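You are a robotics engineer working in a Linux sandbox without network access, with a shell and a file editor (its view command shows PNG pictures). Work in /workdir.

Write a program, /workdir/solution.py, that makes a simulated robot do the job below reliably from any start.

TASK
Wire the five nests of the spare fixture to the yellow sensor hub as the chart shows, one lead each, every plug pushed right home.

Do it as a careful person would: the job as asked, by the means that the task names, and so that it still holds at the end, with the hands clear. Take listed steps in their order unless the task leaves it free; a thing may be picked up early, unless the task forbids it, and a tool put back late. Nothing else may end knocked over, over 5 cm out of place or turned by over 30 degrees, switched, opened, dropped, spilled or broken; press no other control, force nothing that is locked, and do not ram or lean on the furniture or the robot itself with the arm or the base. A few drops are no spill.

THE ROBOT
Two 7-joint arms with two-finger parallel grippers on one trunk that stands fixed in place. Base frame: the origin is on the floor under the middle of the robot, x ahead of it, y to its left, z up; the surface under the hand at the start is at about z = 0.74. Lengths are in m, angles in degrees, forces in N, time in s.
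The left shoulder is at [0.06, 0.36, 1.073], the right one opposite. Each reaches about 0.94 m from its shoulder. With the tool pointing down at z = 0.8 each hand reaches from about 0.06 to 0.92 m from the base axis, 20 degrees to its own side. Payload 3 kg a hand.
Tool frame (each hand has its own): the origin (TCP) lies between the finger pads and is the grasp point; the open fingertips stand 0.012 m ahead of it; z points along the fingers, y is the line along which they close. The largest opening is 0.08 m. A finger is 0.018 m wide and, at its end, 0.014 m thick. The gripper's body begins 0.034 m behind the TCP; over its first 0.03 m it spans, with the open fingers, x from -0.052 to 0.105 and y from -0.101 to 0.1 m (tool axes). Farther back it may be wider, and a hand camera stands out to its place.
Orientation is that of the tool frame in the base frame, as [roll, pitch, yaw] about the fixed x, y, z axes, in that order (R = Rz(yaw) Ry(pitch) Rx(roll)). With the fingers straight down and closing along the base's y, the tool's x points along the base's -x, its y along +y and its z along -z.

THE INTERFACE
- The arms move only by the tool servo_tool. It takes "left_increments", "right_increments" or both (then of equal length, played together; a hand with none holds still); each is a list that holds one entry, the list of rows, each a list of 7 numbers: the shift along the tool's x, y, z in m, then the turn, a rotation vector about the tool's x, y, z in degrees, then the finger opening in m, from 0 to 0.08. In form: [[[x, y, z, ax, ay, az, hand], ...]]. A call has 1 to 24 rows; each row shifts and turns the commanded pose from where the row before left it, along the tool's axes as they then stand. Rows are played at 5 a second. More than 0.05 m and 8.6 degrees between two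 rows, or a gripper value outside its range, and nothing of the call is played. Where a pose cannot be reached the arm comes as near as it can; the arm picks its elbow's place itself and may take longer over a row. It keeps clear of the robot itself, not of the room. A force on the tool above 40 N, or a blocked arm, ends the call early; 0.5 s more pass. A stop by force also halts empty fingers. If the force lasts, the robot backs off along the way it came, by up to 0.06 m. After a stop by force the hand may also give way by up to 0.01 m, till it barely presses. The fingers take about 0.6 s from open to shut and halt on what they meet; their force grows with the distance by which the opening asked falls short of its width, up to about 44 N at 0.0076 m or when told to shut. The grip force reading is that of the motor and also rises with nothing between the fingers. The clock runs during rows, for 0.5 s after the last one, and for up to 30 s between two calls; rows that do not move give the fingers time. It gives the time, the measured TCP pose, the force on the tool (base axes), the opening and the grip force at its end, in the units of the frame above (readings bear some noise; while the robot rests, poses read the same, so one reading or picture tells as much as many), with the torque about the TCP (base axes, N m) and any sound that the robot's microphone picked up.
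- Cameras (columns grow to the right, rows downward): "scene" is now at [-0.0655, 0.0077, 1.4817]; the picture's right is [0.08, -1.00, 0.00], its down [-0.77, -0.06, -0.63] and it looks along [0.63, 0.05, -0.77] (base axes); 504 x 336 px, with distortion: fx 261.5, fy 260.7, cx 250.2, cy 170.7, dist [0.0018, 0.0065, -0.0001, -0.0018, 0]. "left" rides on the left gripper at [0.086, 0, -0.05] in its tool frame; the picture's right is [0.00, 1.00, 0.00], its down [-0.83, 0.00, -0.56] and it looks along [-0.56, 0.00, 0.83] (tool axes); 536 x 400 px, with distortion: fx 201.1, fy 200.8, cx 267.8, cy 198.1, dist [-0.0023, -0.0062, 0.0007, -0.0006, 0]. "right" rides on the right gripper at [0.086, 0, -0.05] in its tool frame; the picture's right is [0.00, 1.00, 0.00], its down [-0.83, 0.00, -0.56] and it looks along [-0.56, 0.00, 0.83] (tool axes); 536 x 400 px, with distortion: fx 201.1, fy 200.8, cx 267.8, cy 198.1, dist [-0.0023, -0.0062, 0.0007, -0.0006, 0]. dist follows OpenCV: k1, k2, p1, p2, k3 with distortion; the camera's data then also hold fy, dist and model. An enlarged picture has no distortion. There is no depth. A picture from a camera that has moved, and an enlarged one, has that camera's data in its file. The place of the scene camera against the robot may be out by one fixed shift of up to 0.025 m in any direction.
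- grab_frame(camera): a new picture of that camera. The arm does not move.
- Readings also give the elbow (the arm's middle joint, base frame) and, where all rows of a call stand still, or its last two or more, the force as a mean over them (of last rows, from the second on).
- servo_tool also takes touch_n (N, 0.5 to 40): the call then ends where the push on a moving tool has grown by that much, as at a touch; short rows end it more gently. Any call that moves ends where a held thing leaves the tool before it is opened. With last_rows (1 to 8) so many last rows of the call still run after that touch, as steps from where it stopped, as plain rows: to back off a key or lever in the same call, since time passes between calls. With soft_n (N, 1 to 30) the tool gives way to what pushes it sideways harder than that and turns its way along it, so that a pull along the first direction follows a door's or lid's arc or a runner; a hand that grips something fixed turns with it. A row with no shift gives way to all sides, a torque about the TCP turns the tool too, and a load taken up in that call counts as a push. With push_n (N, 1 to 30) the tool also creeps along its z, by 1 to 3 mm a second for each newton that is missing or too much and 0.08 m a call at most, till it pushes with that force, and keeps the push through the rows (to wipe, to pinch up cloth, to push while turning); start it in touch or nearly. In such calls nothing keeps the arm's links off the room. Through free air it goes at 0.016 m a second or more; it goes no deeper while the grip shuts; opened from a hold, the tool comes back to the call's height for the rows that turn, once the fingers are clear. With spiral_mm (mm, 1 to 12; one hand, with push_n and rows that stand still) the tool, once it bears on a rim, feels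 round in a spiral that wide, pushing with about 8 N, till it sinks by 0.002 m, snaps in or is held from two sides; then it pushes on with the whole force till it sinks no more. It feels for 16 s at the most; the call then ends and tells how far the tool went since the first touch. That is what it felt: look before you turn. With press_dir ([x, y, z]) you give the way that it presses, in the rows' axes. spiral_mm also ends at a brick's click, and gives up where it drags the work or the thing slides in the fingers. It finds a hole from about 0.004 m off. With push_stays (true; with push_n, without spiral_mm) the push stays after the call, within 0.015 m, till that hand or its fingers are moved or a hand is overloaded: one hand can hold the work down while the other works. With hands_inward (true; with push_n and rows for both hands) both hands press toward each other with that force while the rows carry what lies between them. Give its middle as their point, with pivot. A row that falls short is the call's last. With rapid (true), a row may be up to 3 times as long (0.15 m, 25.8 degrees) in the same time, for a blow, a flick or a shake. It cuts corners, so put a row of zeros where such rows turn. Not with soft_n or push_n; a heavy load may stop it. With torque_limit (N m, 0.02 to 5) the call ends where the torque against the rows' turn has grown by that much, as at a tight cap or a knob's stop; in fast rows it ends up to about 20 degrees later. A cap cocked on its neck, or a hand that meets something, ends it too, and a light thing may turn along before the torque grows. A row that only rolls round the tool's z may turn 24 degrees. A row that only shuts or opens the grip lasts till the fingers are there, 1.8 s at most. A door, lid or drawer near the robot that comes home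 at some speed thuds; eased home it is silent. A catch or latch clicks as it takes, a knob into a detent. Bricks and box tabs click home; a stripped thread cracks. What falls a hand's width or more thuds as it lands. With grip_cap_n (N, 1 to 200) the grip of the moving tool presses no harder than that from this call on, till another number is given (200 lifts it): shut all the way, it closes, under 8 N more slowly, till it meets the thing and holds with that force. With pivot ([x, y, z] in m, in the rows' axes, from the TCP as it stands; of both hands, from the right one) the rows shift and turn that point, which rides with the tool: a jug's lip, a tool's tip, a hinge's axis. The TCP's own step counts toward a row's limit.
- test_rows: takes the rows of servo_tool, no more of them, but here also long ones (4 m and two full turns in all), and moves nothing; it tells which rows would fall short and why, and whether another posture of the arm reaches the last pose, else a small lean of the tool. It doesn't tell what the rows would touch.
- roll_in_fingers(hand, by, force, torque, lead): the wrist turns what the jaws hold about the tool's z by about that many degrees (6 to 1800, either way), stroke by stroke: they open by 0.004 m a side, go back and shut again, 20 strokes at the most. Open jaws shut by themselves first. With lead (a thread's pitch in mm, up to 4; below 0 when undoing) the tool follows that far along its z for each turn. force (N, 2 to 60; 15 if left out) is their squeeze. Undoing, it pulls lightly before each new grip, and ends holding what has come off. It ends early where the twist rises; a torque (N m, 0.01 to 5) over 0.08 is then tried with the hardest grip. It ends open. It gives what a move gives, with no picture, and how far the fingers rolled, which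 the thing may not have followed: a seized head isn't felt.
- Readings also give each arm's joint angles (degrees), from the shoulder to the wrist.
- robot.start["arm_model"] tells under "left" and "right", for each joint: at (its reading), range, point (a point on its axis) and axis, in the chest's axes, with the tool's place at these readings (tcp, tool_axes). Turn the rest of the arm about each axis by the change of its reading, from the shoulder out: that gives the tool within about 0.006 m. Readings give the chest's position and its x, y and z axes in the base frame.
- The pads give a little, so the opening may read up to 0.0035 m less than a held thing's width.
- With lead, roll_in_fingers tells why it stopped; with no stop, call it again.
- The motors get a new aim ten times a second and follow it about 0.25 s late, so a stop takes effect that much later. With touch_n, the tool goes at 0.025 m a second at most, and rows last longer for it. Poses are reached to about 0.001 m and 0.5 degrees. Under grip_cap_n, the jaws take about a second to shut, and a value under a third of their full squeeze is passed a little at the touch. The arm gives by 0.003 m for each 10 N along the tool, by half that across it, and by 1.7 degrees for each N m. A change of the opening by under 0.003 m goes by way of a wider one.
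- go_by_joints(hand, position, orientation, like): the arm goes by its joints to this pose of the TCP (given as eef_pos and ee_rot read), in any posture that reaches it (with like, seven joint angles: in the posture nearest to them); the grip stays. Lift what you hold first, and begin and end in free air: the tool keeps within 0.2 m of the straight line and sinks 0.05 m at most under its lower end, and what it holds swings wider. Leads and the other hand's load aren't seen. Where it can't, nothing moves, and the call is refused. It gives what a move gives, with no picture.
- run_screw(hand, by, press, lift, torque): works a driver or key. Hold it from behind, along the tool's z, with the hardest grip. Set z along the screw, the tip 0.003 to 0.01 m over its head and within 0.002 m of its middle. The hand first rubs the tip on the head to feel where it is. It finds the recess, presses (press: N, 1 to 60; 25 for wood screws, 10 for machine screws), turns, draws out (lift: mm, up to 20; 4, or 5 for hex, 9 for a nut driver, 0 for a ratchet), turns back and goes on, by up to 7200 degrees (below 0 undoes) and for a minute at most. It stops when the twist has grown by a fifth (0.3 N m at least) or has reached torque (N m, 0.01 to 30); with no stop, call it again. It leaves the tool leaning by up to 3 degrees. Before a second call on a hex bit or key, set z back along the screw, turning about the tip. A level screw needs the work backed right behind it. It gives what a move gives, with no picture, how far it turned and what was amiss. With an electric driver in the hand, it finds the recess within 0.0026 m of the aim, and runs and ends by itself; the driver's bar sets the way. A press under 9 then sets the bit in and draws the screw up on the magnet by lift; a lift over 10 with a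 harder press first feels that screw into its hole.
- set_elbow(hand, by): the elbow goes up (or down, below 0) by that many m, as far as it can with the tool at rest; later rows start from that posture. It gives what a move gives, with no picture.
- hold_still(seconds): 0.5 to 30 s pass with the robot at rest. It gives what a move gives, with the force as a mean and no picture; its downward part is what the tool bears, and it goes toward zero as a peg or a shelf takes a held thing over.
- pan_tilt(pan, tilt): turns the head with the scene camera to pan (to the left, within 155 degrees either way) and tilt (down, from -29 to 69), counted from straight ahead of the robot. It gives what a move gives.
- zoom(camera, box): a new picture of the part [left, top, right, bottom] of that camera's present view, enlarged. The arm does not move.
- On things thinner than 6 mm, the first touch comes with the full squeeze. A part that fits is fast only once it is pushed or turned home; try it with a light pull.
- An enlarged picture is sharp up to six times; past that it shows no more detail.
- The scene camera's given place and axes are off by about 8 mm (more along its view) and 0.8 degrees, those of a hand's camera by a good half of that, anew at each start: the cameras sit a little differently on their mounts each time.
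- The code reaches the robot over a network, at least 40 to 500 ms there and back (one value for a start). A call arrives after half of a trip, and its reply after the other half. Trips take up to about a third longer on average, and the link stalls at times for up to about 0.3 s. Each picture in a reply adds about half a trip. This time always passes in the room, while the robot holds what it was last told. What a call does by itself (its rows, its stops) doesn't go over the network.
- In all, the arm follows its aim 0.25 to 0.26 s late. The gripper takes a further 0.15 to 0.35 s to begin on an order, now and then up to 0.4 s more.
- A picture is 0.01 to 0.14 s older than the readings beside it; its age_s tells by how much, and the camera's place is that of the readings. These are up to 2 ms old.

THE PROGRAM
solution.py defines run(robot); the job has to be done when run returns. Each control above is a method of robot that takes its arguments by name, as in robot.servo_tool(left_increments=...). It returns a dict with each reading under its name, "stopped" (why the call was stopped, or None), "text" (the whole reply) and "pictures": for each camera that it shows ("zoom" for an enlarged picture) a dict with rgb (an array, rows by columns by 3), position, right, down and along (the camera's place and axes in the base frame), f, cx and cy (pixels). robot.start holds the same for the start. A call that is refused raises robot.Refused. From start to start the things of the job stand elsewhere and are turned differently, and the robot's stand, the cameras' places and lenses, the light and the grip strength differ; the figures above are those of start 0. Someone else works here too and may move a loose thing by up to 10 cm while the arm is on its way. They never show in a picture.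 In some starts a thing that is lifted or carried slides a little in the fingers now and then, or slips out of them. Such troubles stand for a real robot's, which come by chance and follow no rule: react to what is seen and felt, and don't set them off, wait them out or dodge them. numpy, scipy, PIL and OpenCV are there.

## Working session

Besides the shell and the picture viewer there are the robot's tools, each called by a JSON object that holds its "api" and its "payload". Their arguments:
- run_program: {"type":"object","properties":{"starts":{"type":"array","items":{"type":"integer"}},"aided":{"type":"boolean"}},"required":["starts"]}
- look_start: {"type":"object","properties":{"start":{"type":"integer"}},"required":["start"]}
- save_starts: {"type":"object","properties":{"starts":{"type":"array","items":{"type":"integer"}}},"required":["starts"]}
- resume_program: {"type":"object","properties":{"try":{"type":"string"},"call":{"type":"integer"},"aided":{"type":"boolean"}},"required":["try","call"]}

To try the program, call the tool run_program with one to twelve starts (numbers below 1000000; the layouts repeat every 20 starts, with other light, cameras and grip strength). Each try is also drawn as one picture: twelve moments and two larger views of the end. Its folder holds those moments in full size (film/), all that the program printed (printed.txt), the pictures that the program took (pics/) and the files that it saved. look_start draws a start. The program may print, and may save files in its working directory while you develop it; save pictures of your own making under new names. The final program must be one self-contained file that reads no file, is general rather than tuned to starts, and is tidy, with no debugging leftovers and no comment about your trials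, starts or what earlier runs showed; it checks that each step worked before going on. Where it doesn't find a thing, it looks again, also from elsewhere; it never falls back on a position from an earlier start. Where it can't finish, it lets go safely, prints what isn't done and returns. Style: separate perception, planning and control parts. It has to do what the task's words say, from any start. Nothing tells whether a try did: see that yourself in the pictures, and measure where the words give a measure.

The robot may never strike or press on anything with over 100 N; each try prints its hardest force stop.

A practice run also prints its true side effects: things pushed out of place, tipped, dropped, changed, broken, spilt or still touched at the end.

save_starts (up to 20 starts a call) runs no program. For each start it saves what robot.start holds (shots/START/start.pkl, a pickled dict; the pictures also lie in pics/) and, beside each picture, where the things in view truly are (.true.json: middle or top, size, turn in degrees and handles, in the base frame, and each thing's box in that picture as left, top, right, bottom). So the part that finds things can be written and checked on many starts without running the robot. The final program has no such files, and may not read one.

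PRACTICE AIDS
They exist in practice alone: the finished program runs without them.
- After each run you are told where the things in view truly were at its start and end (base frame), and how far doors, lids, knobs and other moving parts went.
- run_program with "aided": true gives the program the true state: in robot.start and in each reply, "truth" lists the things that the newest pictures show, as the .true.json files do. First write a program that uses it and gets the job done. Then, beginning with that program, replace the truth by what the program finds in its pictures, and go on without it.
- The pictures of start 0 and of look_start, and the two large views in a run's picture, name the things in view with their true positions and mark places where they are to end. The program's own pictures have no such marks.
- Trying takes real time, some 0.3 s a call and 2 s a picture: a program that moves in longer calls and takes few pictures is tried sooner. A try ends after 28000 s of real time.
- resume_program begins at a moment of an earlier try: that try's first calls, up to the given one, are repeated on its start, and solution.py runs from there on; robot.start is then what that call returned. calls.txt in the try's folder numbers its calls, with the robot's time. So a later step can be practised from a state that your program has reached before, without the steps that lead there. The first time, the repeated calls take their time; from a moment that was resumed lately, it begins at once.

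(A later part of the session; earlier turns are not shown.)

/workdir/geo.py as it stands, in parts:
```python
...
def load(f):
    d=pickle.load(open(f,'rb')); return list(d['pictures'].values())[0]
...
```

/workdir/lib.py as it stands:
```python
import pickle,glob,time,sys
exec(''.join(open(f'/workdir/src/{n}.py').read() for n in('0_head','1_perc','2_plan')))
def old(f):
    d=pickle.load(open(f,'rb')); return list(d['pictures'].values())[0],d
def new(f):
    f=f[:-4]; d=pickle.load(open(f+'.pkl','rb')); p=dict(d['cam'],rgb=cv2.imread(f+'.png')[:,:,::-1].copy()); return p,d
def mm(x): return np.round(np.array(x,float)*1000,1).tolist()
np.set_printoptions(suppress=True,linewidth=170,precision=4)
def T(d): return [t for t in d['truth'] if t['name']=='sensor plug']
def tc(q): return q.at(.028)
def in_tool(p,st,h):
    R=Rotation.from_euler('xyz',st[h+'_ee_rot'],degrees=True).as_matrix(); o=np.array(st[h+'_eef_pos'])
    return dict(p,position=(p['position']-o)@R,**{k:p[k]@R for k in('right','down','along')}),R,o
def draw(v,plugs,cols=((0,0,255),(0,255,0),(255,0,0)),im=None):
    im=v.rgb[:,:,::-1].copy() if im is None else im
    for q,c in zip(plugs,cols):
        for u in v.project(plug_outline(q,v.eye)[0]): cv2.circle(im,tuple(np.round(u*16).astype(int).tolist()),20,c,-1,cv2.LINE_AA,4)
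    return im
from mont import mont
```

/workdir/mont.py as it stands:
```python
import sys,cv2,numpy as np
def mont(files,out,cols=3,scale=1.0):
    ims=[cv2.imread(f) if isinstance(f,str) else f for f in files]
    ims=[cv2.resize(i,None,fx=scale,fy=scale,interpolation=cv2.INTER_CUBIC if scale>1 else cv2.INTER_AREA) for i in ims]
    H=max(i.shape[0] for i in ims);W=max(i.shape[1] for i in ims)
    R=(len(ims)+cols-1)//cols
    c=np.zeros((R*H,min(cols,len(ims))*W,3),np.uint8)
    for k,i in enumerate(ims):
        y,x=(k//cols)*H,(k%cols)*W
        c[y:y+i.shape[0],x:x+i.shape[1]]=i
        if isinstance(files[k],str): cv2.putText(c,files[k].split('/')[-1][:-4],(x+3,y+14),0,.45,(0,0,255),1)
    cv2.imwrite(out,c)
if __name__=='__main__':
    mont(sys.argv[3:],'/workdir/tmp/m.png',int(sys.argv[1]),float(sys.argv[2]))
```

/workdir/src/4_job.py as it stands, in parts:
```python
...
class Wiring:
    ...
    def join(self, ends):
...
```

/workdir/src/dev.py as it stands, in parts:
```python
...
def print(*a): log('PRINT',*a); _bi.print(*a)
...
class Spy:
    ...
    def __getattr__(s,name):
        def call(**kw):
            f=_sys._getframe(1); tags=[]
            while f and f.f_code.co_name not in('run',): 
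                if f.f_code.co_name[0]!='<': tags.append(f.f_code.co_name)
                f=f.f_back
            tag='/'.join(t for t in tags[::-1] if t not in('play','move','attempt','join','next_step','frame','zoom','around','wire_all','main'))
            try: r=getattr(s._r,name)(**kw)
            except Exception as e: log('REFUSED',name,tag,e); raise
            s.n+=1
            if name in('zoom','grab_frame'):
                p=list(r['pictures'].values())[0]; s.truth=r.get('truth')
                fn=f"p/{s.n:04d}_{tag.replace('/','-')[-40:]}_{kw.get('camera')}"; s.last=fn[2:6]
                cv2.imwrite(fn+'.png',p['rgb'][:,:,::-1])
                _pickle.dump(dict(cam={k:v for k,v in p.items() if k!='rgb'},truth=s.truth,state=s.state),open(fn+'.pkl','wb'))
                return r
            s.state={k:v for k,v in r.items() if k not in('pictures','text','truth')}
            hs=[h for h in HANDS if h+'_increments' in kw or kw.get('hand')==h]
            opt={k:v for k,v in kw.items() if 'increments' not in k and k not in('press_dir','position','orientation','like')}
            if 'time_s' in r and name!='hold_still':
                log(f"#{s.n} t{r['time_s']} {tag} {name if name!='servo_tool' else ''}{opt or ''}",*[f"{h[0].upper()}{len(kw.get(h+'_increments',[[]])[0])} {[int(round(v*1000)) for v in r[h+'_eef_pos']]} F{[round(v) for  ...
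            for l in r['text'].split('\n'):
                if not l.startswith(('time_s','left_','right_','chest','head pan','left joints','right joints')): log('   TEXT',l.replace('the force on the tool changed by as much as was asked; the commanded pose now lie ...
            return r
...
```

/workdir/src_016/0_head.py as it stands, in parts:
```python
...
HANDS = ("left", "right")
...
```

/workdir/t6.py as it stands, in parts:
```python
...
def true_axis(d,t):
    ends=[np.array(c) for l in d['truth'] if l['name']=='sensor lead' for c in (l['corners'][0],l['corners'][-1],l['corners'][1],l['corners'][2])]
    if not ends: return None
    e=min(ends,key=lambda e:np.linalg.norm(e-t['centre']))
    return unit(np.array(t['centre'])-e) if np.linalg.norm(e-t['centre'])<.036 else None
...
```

View /workdir/tmp/m.png

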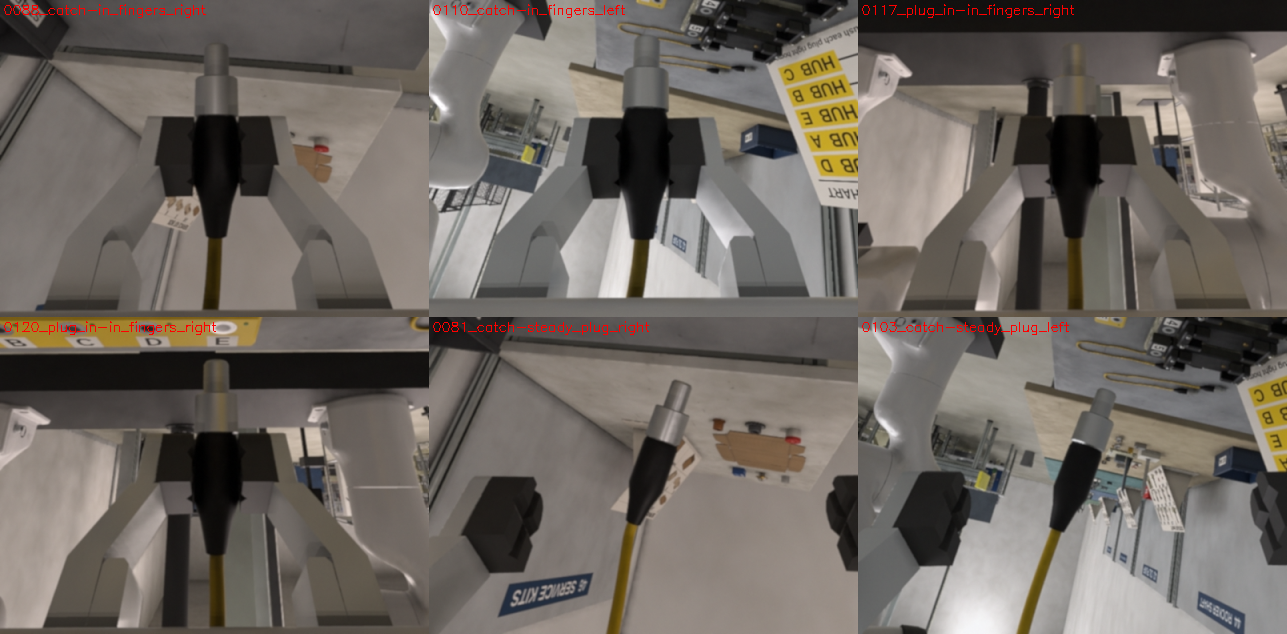

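```bash
cd /workdir; cat > t11.py <<'E'
from lib import *
pts=[]
for f in sorted(glob.glob('runs/01[5-9]_start*/p/*in_fingers*png')):
    d=pickle.load(open(f[:-4]+'.pkl','rb')); st=d['state']
    for h in HANDS:
        if not .012<st[h+'_finger_gap']<.016: continue
        R=Rotation.from_euler('xyz',st[h+'_ee_rot'],degrees=True).as_matrix(); o=np.array(st[h+'_eef_pos'])
        for l in d['truth'] or []:
            if l['name']=='sensor lead':
                for c in l['corners']:
                    q=(np.array(c)-o)@R*1000
                    if -130<q[2]<-35 and abs(q[1])<50 and q[0]>-80: pts.append((*q,f[5:8]=='017', 'catch' in f))
pts=np.array(pts); print(len(pts))
import matplotlib; matplotlib.use('Agg'); import matplotlib.pyplot as plt
fig,ax=plt.subplots(1,3,figsize=(15,5))
for a,(i,j) in zip(ax,((1,0),(0,2),(1,2))):
    s=a.scatter(pts[:,i],pts[:,j],c=pts[:,3-i-j] if (i,j)!=(0,2) else abs(pts[:,1]),cmap='jet',s=14); plt.colorbar(s,ax=a); a.set_xlabel('xyz'[i]); a.set_ylabel('xyz'[j]); a.grid()
plt.tight_layout(); plt.savefig('tmp/m.png',dpi=85)
E
python3 t11.py 2>&1 | tail -3; grep -l "box\|zoom" runs/014_start0/*.txt; ls runs/014_start0 runs/014_start0/pics | head -30
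```

```text
    import matplotlib; matplotlib.use('Agg'); import matplotlib.pyplot as plt
    ^^^^^^^^^^^^^^^^^
ModuleNotFoundError: No module named 'matplotlib'
runs/014_start0/calls.txt
runs/014_start0:
calls.txt
film
film.png
log.txt
p
pics
printed.txt
solution.py

runs/014_start0/pics:
000_left.json
000_left.png
000_right.json
000_right.png
000_scene.json
000_scene.png
003_right.json
003_right.png
010_right.json
010_right.png
019_scene.json
019_scene.png
024_scene.json
024_scene.png
029_left.json
029_left.png
030_left.json
030_left.png
034_left.json
```

```bash
cd /workdir; sed -i '/^import matplotlib/,$d' t11.py; cat >> t11.py <<'E'
P=pts[np.argsort(pts[:,2])[::-1]]
print(' '.join(f"({x:.0f},{y:.0f},{z:.0f}){'n' if n else ''}{'c' if c else ''}" for x,y,z,n,c in P))
E
python3 t11.py; ls runs/014_start0/p | grep scene | grep png | tr '\n' ' '
```

```text
206
(-19,-1,-36)n (-19,-1,-36)n (55,-40,-36) (422,-41,-38)c (75,-4,-39) (592,35,-40)nc (599,-31,-41)nc (624,44,-42)nc (379,-33,-42)c (-21,-2,-42)nc (588,-8,-44)c (405,0,-45)c (-23,-4,-47)nc (-64,5,-47) (-27,-17,-48) (450,1,-48)c (410,7,-48)c (-30,19,-48) (-28,-17,-48) (-29,19,-49) (-27,-17,-49)n (-29,19,-49) (-29,-18,-49) (398,6,-49)c (-30,20,-49) (-30,-19,-49) (-68,8,-49) (-28,-18,-50)n (-29,-18,-50)n (-31,-19,-50) (-29,-18,-50) (-24,-12,-51)nc (-29,-18,-51) (591,-13,-51)c (-29,-18,-51) (-31,-20,-51) (-29,-18,-51) (406,9,-52)c (-49,20,-52) (-49,21,-52) (-49,21,-52) (-29,-18,-53) (399,11,-53)c (-49,21,-53) (459,-6,-53)c (459,-6,-53)c (-29,-18,-53) (-28,18,-53) (-32,-21,-53)n (-28,18,-53) (613,44,-54)nc (-29,-18,-54) (-29,-18,-54) (-29,19,-54) (-29,19,-54) (-25,-10,-55)n (-24,-7,-55)n (608,4,-55)c (-25,-10,-55)n (-30,18,-56) (-30,19,-56) (-56,-17,-57) (-29,19,-57) (-29,19,-57) (617,48,-57)nc (-30,19,-57) (-27,-16,-57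)nc (-30,19,-58) (-29,18,-58) (394,-14,-58)c (-29,18,-58) (-29,18,-58) (-29,19,-58) (-57,17,-58) (-63,-14,-59) (650,39,-60)nc (-55,18,-60) (-31,20,-60) (-32,20,-60) (-24,-8,-60)n (-57,-16,-61) (-45,-27,-61)nc (-47,22,-61)c (-32,19,-62) (611,-1,-62)c (-52,-27,-63)nc (-52,22,-63)c (-50,22,-63)c (370,-29,-64)c (-56,-17,-64) (-50,20,-64) (-53,21,-65)c (-53,21,-65)c (-52,18,-65) (635,16,-65)c (-50,22,-65)c (-56,-17,-66) (-43,23,-66)c (-67,-12,-66) (-28,-19,-66)n (406,-36,-66)c (-34,20,-66) (-66,-13,-66) (-57,-17,-66) (706,-26,-67)nc (-61,-14,-67) (-55,22,-67)c (-67,-13,-68) (-61,-15,-68) (-53,22,-68)c (-50,-20,-68) (-30,19,-69) (-30,18,-69) (640,46,-69)nc (-51,18,-70) (-53,17,-70) (-52,18,-70) (-55,-19,-70) (-38,20,-71) (-52,19,-71) (-48,20,-71) (-48,20,-71) (-37,20,-71) (-53,18,-73) (450,-6,-73)c (-41,-22,-73)c (-55,17,-74) (-49,19,-74) (-49,20,-74) (-49,20,-75) (-54,17,-76) (-25,-9,-77)n (657,16,-77)c (-26,-5,-78)n (-43,-23,-79)c (726,-17,-79)nc (-44,23,-79)c (-44,23,-80)c (457,-10,-81)c (-48,-23,-81)c (-50,-24,-81)c (-38,21,-83)c (-35,18,-83) (-34,17,-84) (-50,-24,-85)c (-44,24,-85)c (-45,23,-85)c (-44,24,-85)c (-63,-34,-85)nc (-47,26,-85)c (-43,23,-86)c (676,9,-86)c (588,-10,-86)c (-43,-22,-86)c (-55,-27,-87)c (-58,26,-87)c (-53,-24,-88)c (-39,-25,-88)nc (-58,-28,-89)c (-55,-25,-89)c (-50,-25,-89)c (-38,21,-90)c (-47,-31,-91)nc (-53,-25,-91)c (-47,-31,-92)nc (-44,25,-92)c (-53,-24,-92)c (-52,-23,-93)c (689,32,-93)nc (-47,-30,-93)nc (-40,22,-94)c (-44,-29,-94)nc (-44,-29,-94)nc (-56,-23,-95)c (-44,-30,-96)nc (-42,-24,-97)c (-50,-26,-97)nc (697,20,-97)c (-51,-27,-98)c (-43,-32,-98)nc (607,2,-99)c (-37,-26,-100)nc (-37,-26,-100)nc (-43,-23,-101)c (-74,21,-102)c (-42,-22,-102)c (659,50,-102)c (-42,-23,-102)c (-42,-23,-102)c (-43,-23,-103)c (-54,23,-104)c (711,32,-105)nc (-65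,26,-112)c (-56,26,-114)c (-58,25,-115)c (-64,25,-115)c (738,-24,-115)nc (-65,26,-116)c (-59,26,-116)c (-65,24,-116)c (648,46,-117)nc (-59,26,-120)c (726,29,-123)nc (483,-33,-128)c (669,13,-129)c (669,36,-130)nc
0015_plugs_scene.png 0019_plugs_scene.png 0035_plugs_scene.png 0037_plugs_scene.png 0039_plugs_scene.png 0042_plugs_scene.png 0058_plugs_scene.png 0060_plugs_scene.png 0062_plugs_scene.png 0069_plugs_scene.png 0081_plugs_scene.png 0084_plugs_scene.png 0095_plugs_scene.png 0096_plugs_scene.png 0110_plugs_scene.png 0114_plugs_scene.png 0130_plugs_scene.png 0132_plugs_scene.png 0134_plugs_scene.png 0137_plugs_scene.png 0153_plugs_scene.png 0155_plugs_scene.png 0157_plugs_scene.png 0164_plugs_scene.png 0177_plugs_scene.png 0180_plugs_scene.png 0192_plugs_scene.png 0193_plugs_scene.png 0207_plugs_scene.png 0212_plugs_scene.png 0229_plugs_scene.png 0231_plugs_scene.png 0234_plugs_scene.png 0237_plugs_scene.png 0253_plugs_scene.png 0256_plugs_scene.png 0259_plugs_scene.png 0267_plugs_scene.png 0284_plugs_scene.png 0287_plugs_scene.png 0298_plugs_scene.png 0299_plugs_scene.png 0313_plugs_scene.png 0317_plugs_scene.png 0333_plugs_scene.png 0335_plugs_scene.png 0337_plugs_scene.png 0340_plugs_scene.png 0356_plugs_scene.png 0358_plugs_scene.png 0360_plugs_scene.png 0367_plugs_scene.png 0379_plugs_scene.png 0382_plugs_scene.png 0393_plugs_scene.png 0394_plugs_scene.png 
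```

```bash
cd /workdir; cat build.sh; wc -l src/*.py; cat src/0_head.py src/2_plan.py
```

```text
#!/bin/bash
cd /workdir
if [ "$1" = final ]; then cat src/0_head.py src/1_perc.py src/2_plan.py src/3_ctl.py src/4_job.py > solution.py
else cat src/0_head.py src/1_perc.py src/2_plan.py src/3_ctl.py src/4_job.py $1 src/dev.py > solution.py; fi
python3 -c "exec(open('solution.py').read())"
   53 src/0_head.py
  514 src/1_perc.py
  283 src/2_plan.py
  102 src/3_ctl.py
  462 src/4_job.py
   75 src/dev.py
   79 src/x1.py
   18 src/x2.py
 1586 total
"""Wire the five nests of the spare fixture to the sensor hub, as the chart shows.

Each lead is lifted by one plug, so that the other one hangs straight down. The free hand takes
the hanging plug at a slant that suits the upright sockets; then the hands change places and the
first hand does likewise. The plugs are measured in the fingers, pushed home and tried by a pull.
Lengths are in metres, angles in degrees, forces in newtons.
"""
from contextlib import suppress
from dataclasses import dataclass
from itertools import product

import cv2
import numpy as np
from scipy.ndimage import maximum_filter
from scipy.optimize import least_squares, linear_sum_assignment
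from scipy.spatial.transform import Rotation

HANDS = ("left", "right")
SIDE = {"left": 1, "right": -1}
OTHER = {"left": "right", "right": "left"}
UP = np.array([0.0, 0.0, 1.0])
FINGERS_DOWN = np.diag([-1.0, 1.0, -1.0])
SHOULDER = {hand: np.array([0.06, 0.36 * SIDE[hand], 1.073]) for hand in HANDS}
ARM_REACH = 0.785

TABLE_Z = 0.74
SOCKET_HEIGHT = 0.034
NEST_PITCH, HUB_PITCH = 0.093, 0.054
PLUG_LENGTH, PLUG_RADIUS, PIN_LENGTH = 0.058, 0.007, 0.012


def unit(vectors):
    vectors = np.asarray(vectors, float)
    return vectors / np.linalg.norm(vectors, axis=-1, keepdims=True)


def level(heading):
    """The horizontal direction at this heading."""
    angle = np.radians(heading)
    return np.stack([np.cos(angle), np.sin(angle), np.zeros_like(angle)], axis=-1)


def heading_of(vector):
    return np.degrees(np.arctan2(vector[1], vector[0]))


def wrapped(angle, near):
    """The same direction as `angle`, within half a turn of `near`."""
    return near + (angle - near + 180) % 360 - 180


class Trouble(Exception):
    """A step did not work."""


# ---------------------------------------------------------------------------------- planning

@dataclass
class Pose:
    """A tool pose: from fingers down it is turned by `yaw`, then the fingers lean along `lean`.

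    `lean` is a level vector in degrees. The yaw is not wrapped: it says which way the wrist winds.
    """
    at: np.ndarray
    yaw: float = 0.0
    lean: np.ndarray = (0.0, 0.0, 0.0)

    def __post_init__(self):
        self.at, self.lean = np.array(self.at, float), np.array(self.lean, float)

    @classmethod
    def slanted(cls, at, yaw, slant):
        """Leaning away from the camera, so that a plug gripped at this slant is upright."""
        return cls(at, yaw, slant * level(yaw))

    @classmethod
    def from_axes(cls, at, axes, near_yaw):
        swing = np.cross(-UP, axes[:, 2])
        swing *= np.arctan2(np.linalg.norm(swing), -axes[2, 2]) / max(np.linalg.norm(swing), 1e-9)
        yaw = heading_of(Rotation.from_rotvec(-swing).apply(-axes[:, 0]))
        return cls(at, wrapped(yaw, near_yaw), np.degrees(np.cross(UP, swing)))

    @property
    def axes(self):
        swing = Rotation.from_rotvec(np.cross(self.lean, UP), degrees=True)
        return (swing * Rotation.from_euler("z", self.yaw, degrees=True)).as_matrix() @ FINGERS_DOWN

    def placed(self, at):
        return Pose(at, self.yaw, self.lean)

    def shifted(self, by):
        return self.placed(self.at + by)

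    def towards(self, other, share):
        return Pose(self.at + share * (other.at - self.at), self.yaw + share * (other.yaw - self.yaw),
                    self.lean + share * (other.lean - self.lean))

    def to_base(self, points):
        return self.at + np.asarray(points, float) @ self.axes.T

    def to_tool(self, points):
        return (np.asarray(points, float) - self.at) @ self.axes


@dataclass
class Block:
    """An obstacle that stands on the table: a rectangle in its own level frame, up to `top`."""
    origin: np.ndarray
    forward: np.ndarray
    along: tuple
    across: tuple
    top: float

    def distances(self, points):
        offsets = points - self.origin
        u, v = offsets @ self.forward, offsets @ np.cross(UP, self.forward)
        return np.max([self.along[0] - u, u - self.along[1], self.across[0] - v, v - self.across[1],
                       points[..., 2] - self.top], axis=0)


@dataclass
class Bench:
    """Where the sockets and the chart are. Sockets 0 to 4 are the nests', 5 to 9 the hub's."""
    sockets: np.ndarray
    chart_foot: np.ndarray

    @property
    def forward(self):
        return unit(np.cross(self.sockets[0] - self.sockets[4], UP))

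    @property
    def hub(self):
        return self.sockets[7]

    def fixture(self):
        """Plate, nest bodies, their two walls and the hub, measured from the middle nest's socket."""
        parts = (((-0.024, 0.170), (-0.230, 0.250), 0.011), ((-0.016, 0.166), (-0.204, 0.224), 0.035),
                 ((0.020, 0.064), (-0.204, 0.224), 0.059), ((0.122, 0.168), (-0.204, 0.224), 0.059),
                 ((-0.120, -0.068), (-0.135, 0.155), 0.035), ((-0.110, -0.080), (-0.152, 0.172), 0.008))
        return [Block(self.sockets[2], self.forward, along, across, TABLE_Z + height)
                for along, across, height in parts]

    def obstacles(self, filled=()):
        left, right = self.chart_foot
        half = np.linalg.norm(left - right) / 2 + 0.015
        chart = Block((left + right) / 2, unit(np.cross(left - right, UP)), (-0.015, 0.18), (-half, half),
                      TABLE_Z + 0.28)
        plugs = [Block(self.sockets[socket], self.forward, (-0.012, 0.012), (-0.012, 0.012), TABLE_Z + 0.12)
                 for socket in filled]
        return self.fixture() + [chart] + plugs


def hand_points(opening):
    """Points on the fingers, the palm and the camera, in the tool's frame."""
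    half = 500 * opening
    fingers = [(x, side * (half + y), z) for x in (-9, 0, 9) for side in (-1, 1)
               for y, z in ((0, 12), (7, 12), (14, 12), (15, 0), (20, -12), (27, -24), (34, -34))]
    palm = [(x, y, z) for y in np.linspace(-102, 102, 25) for x, z in ((-26, -50), (-16, -34), (16, -34), (26, -50))]
    camera = [(x, y, z) for y in (-16, 0, 16) for x, z in ((-52, -47), (-30, -47), (74, -61), (93, -47), (112, -72))]
    wrist = [(*(55 * way[:2]), z) for way in level(np.arange(0, 360, 30)) for z in (-110, -200)]
    return np.array(fingers + palm + camera + wrist, float) / 1000


def clearance(points, obstacles):
    return min(block.distances(points).min() for block in obstacles)


@dataclass
class Grasp:
    cost: float
    hand: str
    pose: Pose
    opening: float


def grasp_on_table(hand, place, heading, tilt, opening):
    """The pose in which the fingertips rest on the table, on both sides of something at `place`."""
    pose = Pose(place, wrapped(heading, -110 * SIDE[hand]), tilt * level(heading + 90))
    lift = TABLE_Z - pose.to_base(hand_points(opening))[:, 2].min()
    return pose.shifted(lift * pose.axes[:, 2] / pose.axes[2, 2])


def plan_plug_grasp(hand, plug, obstacles, cable_at):
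    """The cheapest grasp of a lying plug, with its tip toward the camera, or None."""
    grasps = []
    for behind, askew, tilt in product((0.036, 0.028, 0.020), (0, -12, 12, -24, 24), (0, -8, 8, -14, 14)):
        opening = 0.028 - 0.0005 * abs(tilt) + 0.00025 * abs(askew)
        pose = grasp_on_table(hand, plug.at(behind), heading_of(-plug.axis) + askew, tilt, opening)
        room = clearance(pose.to_base(hand_points(opening)), obstacles)
        if room > 0.0025 and pose.to_base([0, 0, 0.012])[2] < TABLE_Z + 0.0065 and within_reach(hand, pose):
            cost = (askew / 24) ** 2 + (tilt / 11) ** 2 + (0.036 - behind) / 0.04 + max(0.008 - room, 0) / 0.003
            swept = plane_grid(np.array([0, 0, 0.009]), (0.011, opening / 2 + 0.016), 0.002).reshape(-1, 3)
            cost += min(60 * cable_at(pose.to_base(swept)).mean(), 3)
            grasps.append(Grasp(cost, hand, pose, opening))
    return min(grasps, key=lambda grasp: grasp.cost, default=None)


def plan_cable_grasp(hand, place, direction, obstacles):
    """The cheapest pinch of the cable where it runs through `place`, or None."""
    grasps, opening = [], 0.022
    for askew, raised in product((0, 180, -25, 25, 155, 205), (0, 0.002, 0.004)):
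        pose = grasp_on_table(hand, place, heading_of(direction) + askew, 0, opening)
        pose = pose.shifted(max(place[2] - 0.007 + raised - TABLE_Z, 0) * UP)
        room = clearance(pose.shifted(0.003 * UP).to_base(hand_points(opening)), obstacles)
        if room > 0.0025 and within_reach(hand, pose):
            cost = abs(wrapped(2 * askew, 0)) / 50 + raised / 0.004 + max(0.012 - room, 0) / 0.005 \
                + (place[2] - TABLE_Z) / 0.02 + 3 * abs(direction[2]) + abs(pose.yaw + 110 * SIDE[hand]) / 180
            grasps.append(Grasp(cost, hand, pose, opening))
    return min(grasps, key=lambda grasp: grasp.cost, default=None)


def within_reach(hand, pose):
    return np.linalg.norm((pose.at - SHOULDER[hand])[:2]) < ARM_REACH


def laying_poses(bench, hand):
    """The sloping way along which a hanging lead is laid out on the free table beside the fixture."""
    x, y = bench.hub[0], np.clip(bench.hub[1] + 0.43 * SIDE[hand], -0.54, 0.54)
    return (Pose([min(x + 0.28, 0.76), y, TABLE_Z + 0.6], -90 * SIDE[hand], 45 * level(0)),
            Pose([x - 0.03, y, TABLE_Z + 0.06], -90 * SIDE[hand]))


def looking_pose(place, yaw, slant, distance):
    """The pose in which the hand's camera looks at a place from this distance."""
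    pose = Pose.slanted(place, yaw, slant)
    return pose.placed(pose.to_base(np.array([0.563, 0, -0.826]) * distance - [0.086, 0, -0.05]))


def park_pose(hand):
    return Pose([0.45, 0.5 * SIDE[hand], 1.1], -90 * SIDE[hand])


def survey_poses(hand, hub, spare):
    """Poses from which a hand's camera sees both rows of sockets; `spare` raises and shifts them."""
    side = SIDE[hand]
    middle = hub + [0.06, 0.04 * spare * side, 0.02 * spare]
    return [looking_pose(middle + [ahead, aside * side, 0], yaw * side, slant, 0.235) for yaw, slant, ahead, aside
            in ((-60, -15, 0, 0.03), (0, -24, 0, 0), (0, 5, 0.085, 0), (50, -34, 0, 0.03))]


def inspection_poses(bench):
    """Hands and poses from which the seated plugs are seen from the side, over the cables."""
    middle = (bench.hub + bench.sockets[2]) / 2 + 0.02 * UP
    return [(hand, looking_pose(middle + [0, aside * SIDE[hand], 0], yaw * SIDE[hand], 10, 0.32))
            for yaw, aside in ((-20, 0.05), (-55, 0.07)) for hand in HANDS]


def plan_station(bench, hand):
    """Where a lead is handed over: on this hand's side, as far out as the other one reaches."""
    x = min(bench.hub[0] + 0.05, 0.58)
    across = np.sqrt(ARM_REACH ** 2 - (x - SHOULDER[hand][0]) ** 2) - abs(SHOULDER[hand][1])
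    return np.array([x, SIDE[hand] * across, 1.01])


def hold_pose(hand, station):
    """The pose, with the camera on top, from which a lead's far plug hangs near the station."""
    ahead = level(-50 * SIDE[hand])
    return Pose(station + 0.04 * ahead + 0.43 * UP, -230 * SIDE[hand], 70 * ahead)


def cable_side(hand, socket):
    """On which side, along the tool's y, the cable is to pass the box that stands out of the palm.

    It is the side that faces the other hand at the socket; on the far side it would be hooked.
    """
    return SIDE[hand] * (1 if socket < 5 else -1)


def hanging_plug(hold, side):
    """Where the far plug is expected. `side` is the cable's side, or 0 if picked off the table."""
    if side:
        return Plug(hold.to_base([0, 0.024 * side, -0.095]) - 0.417 * UP, -UP)
    return Plug(hold.to_base([0, 0, -0.013]) - 0.47 * UP, -UP)


def catch_pose(hand, plug, side, back=0.0, up=0.0, aside=0.0):
    """The pose in which the fingers close on a hanging plug at a slant, or one short of it."""
    yaw = -80 * SIDE[hand]
    ahead, across = level(yaw), side * level(yaw + 90)
    slant = np.clip(29 + np.degrees(np.arctan2(plug.axis @ ahead, -plug.axis[2])), 18, 58)
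    place = plug.middle - 0.0115 * plug.axis - (back + 0.001) * ahead + up * UP - aside * across
    return Pose(place, yaw, slant * ahead + 12 * across)


def release_pose(hand, plug):
    """The pose in which a plug picked off the table already stands much as it will hang."""
    return Pose.slanted(plug.middle + 0.022 * UP, -80 * SIDE[hand], 72)


def halfway_pose(hand, station):
    """Between holding and catching, and to the hand's own side, so that the two pass each other."""
    return Pose(station + [0, 0.13 * SIDE[hand], 0.2], -155 * SIDE[hand], 48 * level(-60 * SIDE[hand]))


USUAL_GRIP = Plug(np.array([0.004, 0, 0.011]), unit([0.46, 0, 0.89]))


def slant_of(grip):
    return np.degrees(np.arctan2(grip.axis[0], grip.axis[2]))


def grip_is_good(grip):
    """Whether a plug that lies like this in the tool's frame can be pushed into a socket."""
    if grip is None:
        return False
    across_pads = grip.middle[0] - (grip.middle[2] - 0.003) * grip.axis[0] / grip.axis[2]
    return 14 < slant_of(grip) < 39 and 0.003 < grip.middle[2] < 0.018 and abs(across_pads) < 0.008


def socket_yaw(hand, socket):
    """The hand stays outside the two rows: behind a nest's socket, in front of the hub's."""
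    return -180 * SIDE[hand] if socket < 5 else 0


def plugging_pose(hand, grip, bench, socket):
    """The pose in which the held plug stands upright with its tip in the socket's mouth."""
    pose = Pose.slanted(bench.sockets[socket], socket_yaw(hand, socket), min(slant_of(grip), 30))
    return pose.placed(pose.to_base(-grip.at(0)))


def waiting_pose(hand, bench, sockets):
    """Where a hand keeps its plug, with the cable slack, while the other one works at its socket."""
    yaw = socket_yaw(hand, sockets[hand])
    place = [bench.sockets[sockets[hand]][0], bench.sockets[sockets[OTHER[hand]]][1] + 0.19 * SIDE[hand], 0.96]
    return Pose.slanted(place - 0.02 * level(yaw), yaw, 12)


def exit_poses(start):
    """Poses from which to rise off a plug: with the palm's box level or lowered, cables slide off it."""
    place = start.at - 0.02 * level(start.yaw) + 0.035 * UP
    return [Pose.slanted(place, start.yaw + turn, slant) for turn, slant in ((0, 0), (40, -20), (-40, -20), (0, 25))]


def share_sockets(bench, ends):
    """Which hand takes which of two sockets, so that the arms do not cross."""
    return dict(zip(HANDS, sorted(ends, key=lambda socket: -bench.sockets[socket][1])))
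```

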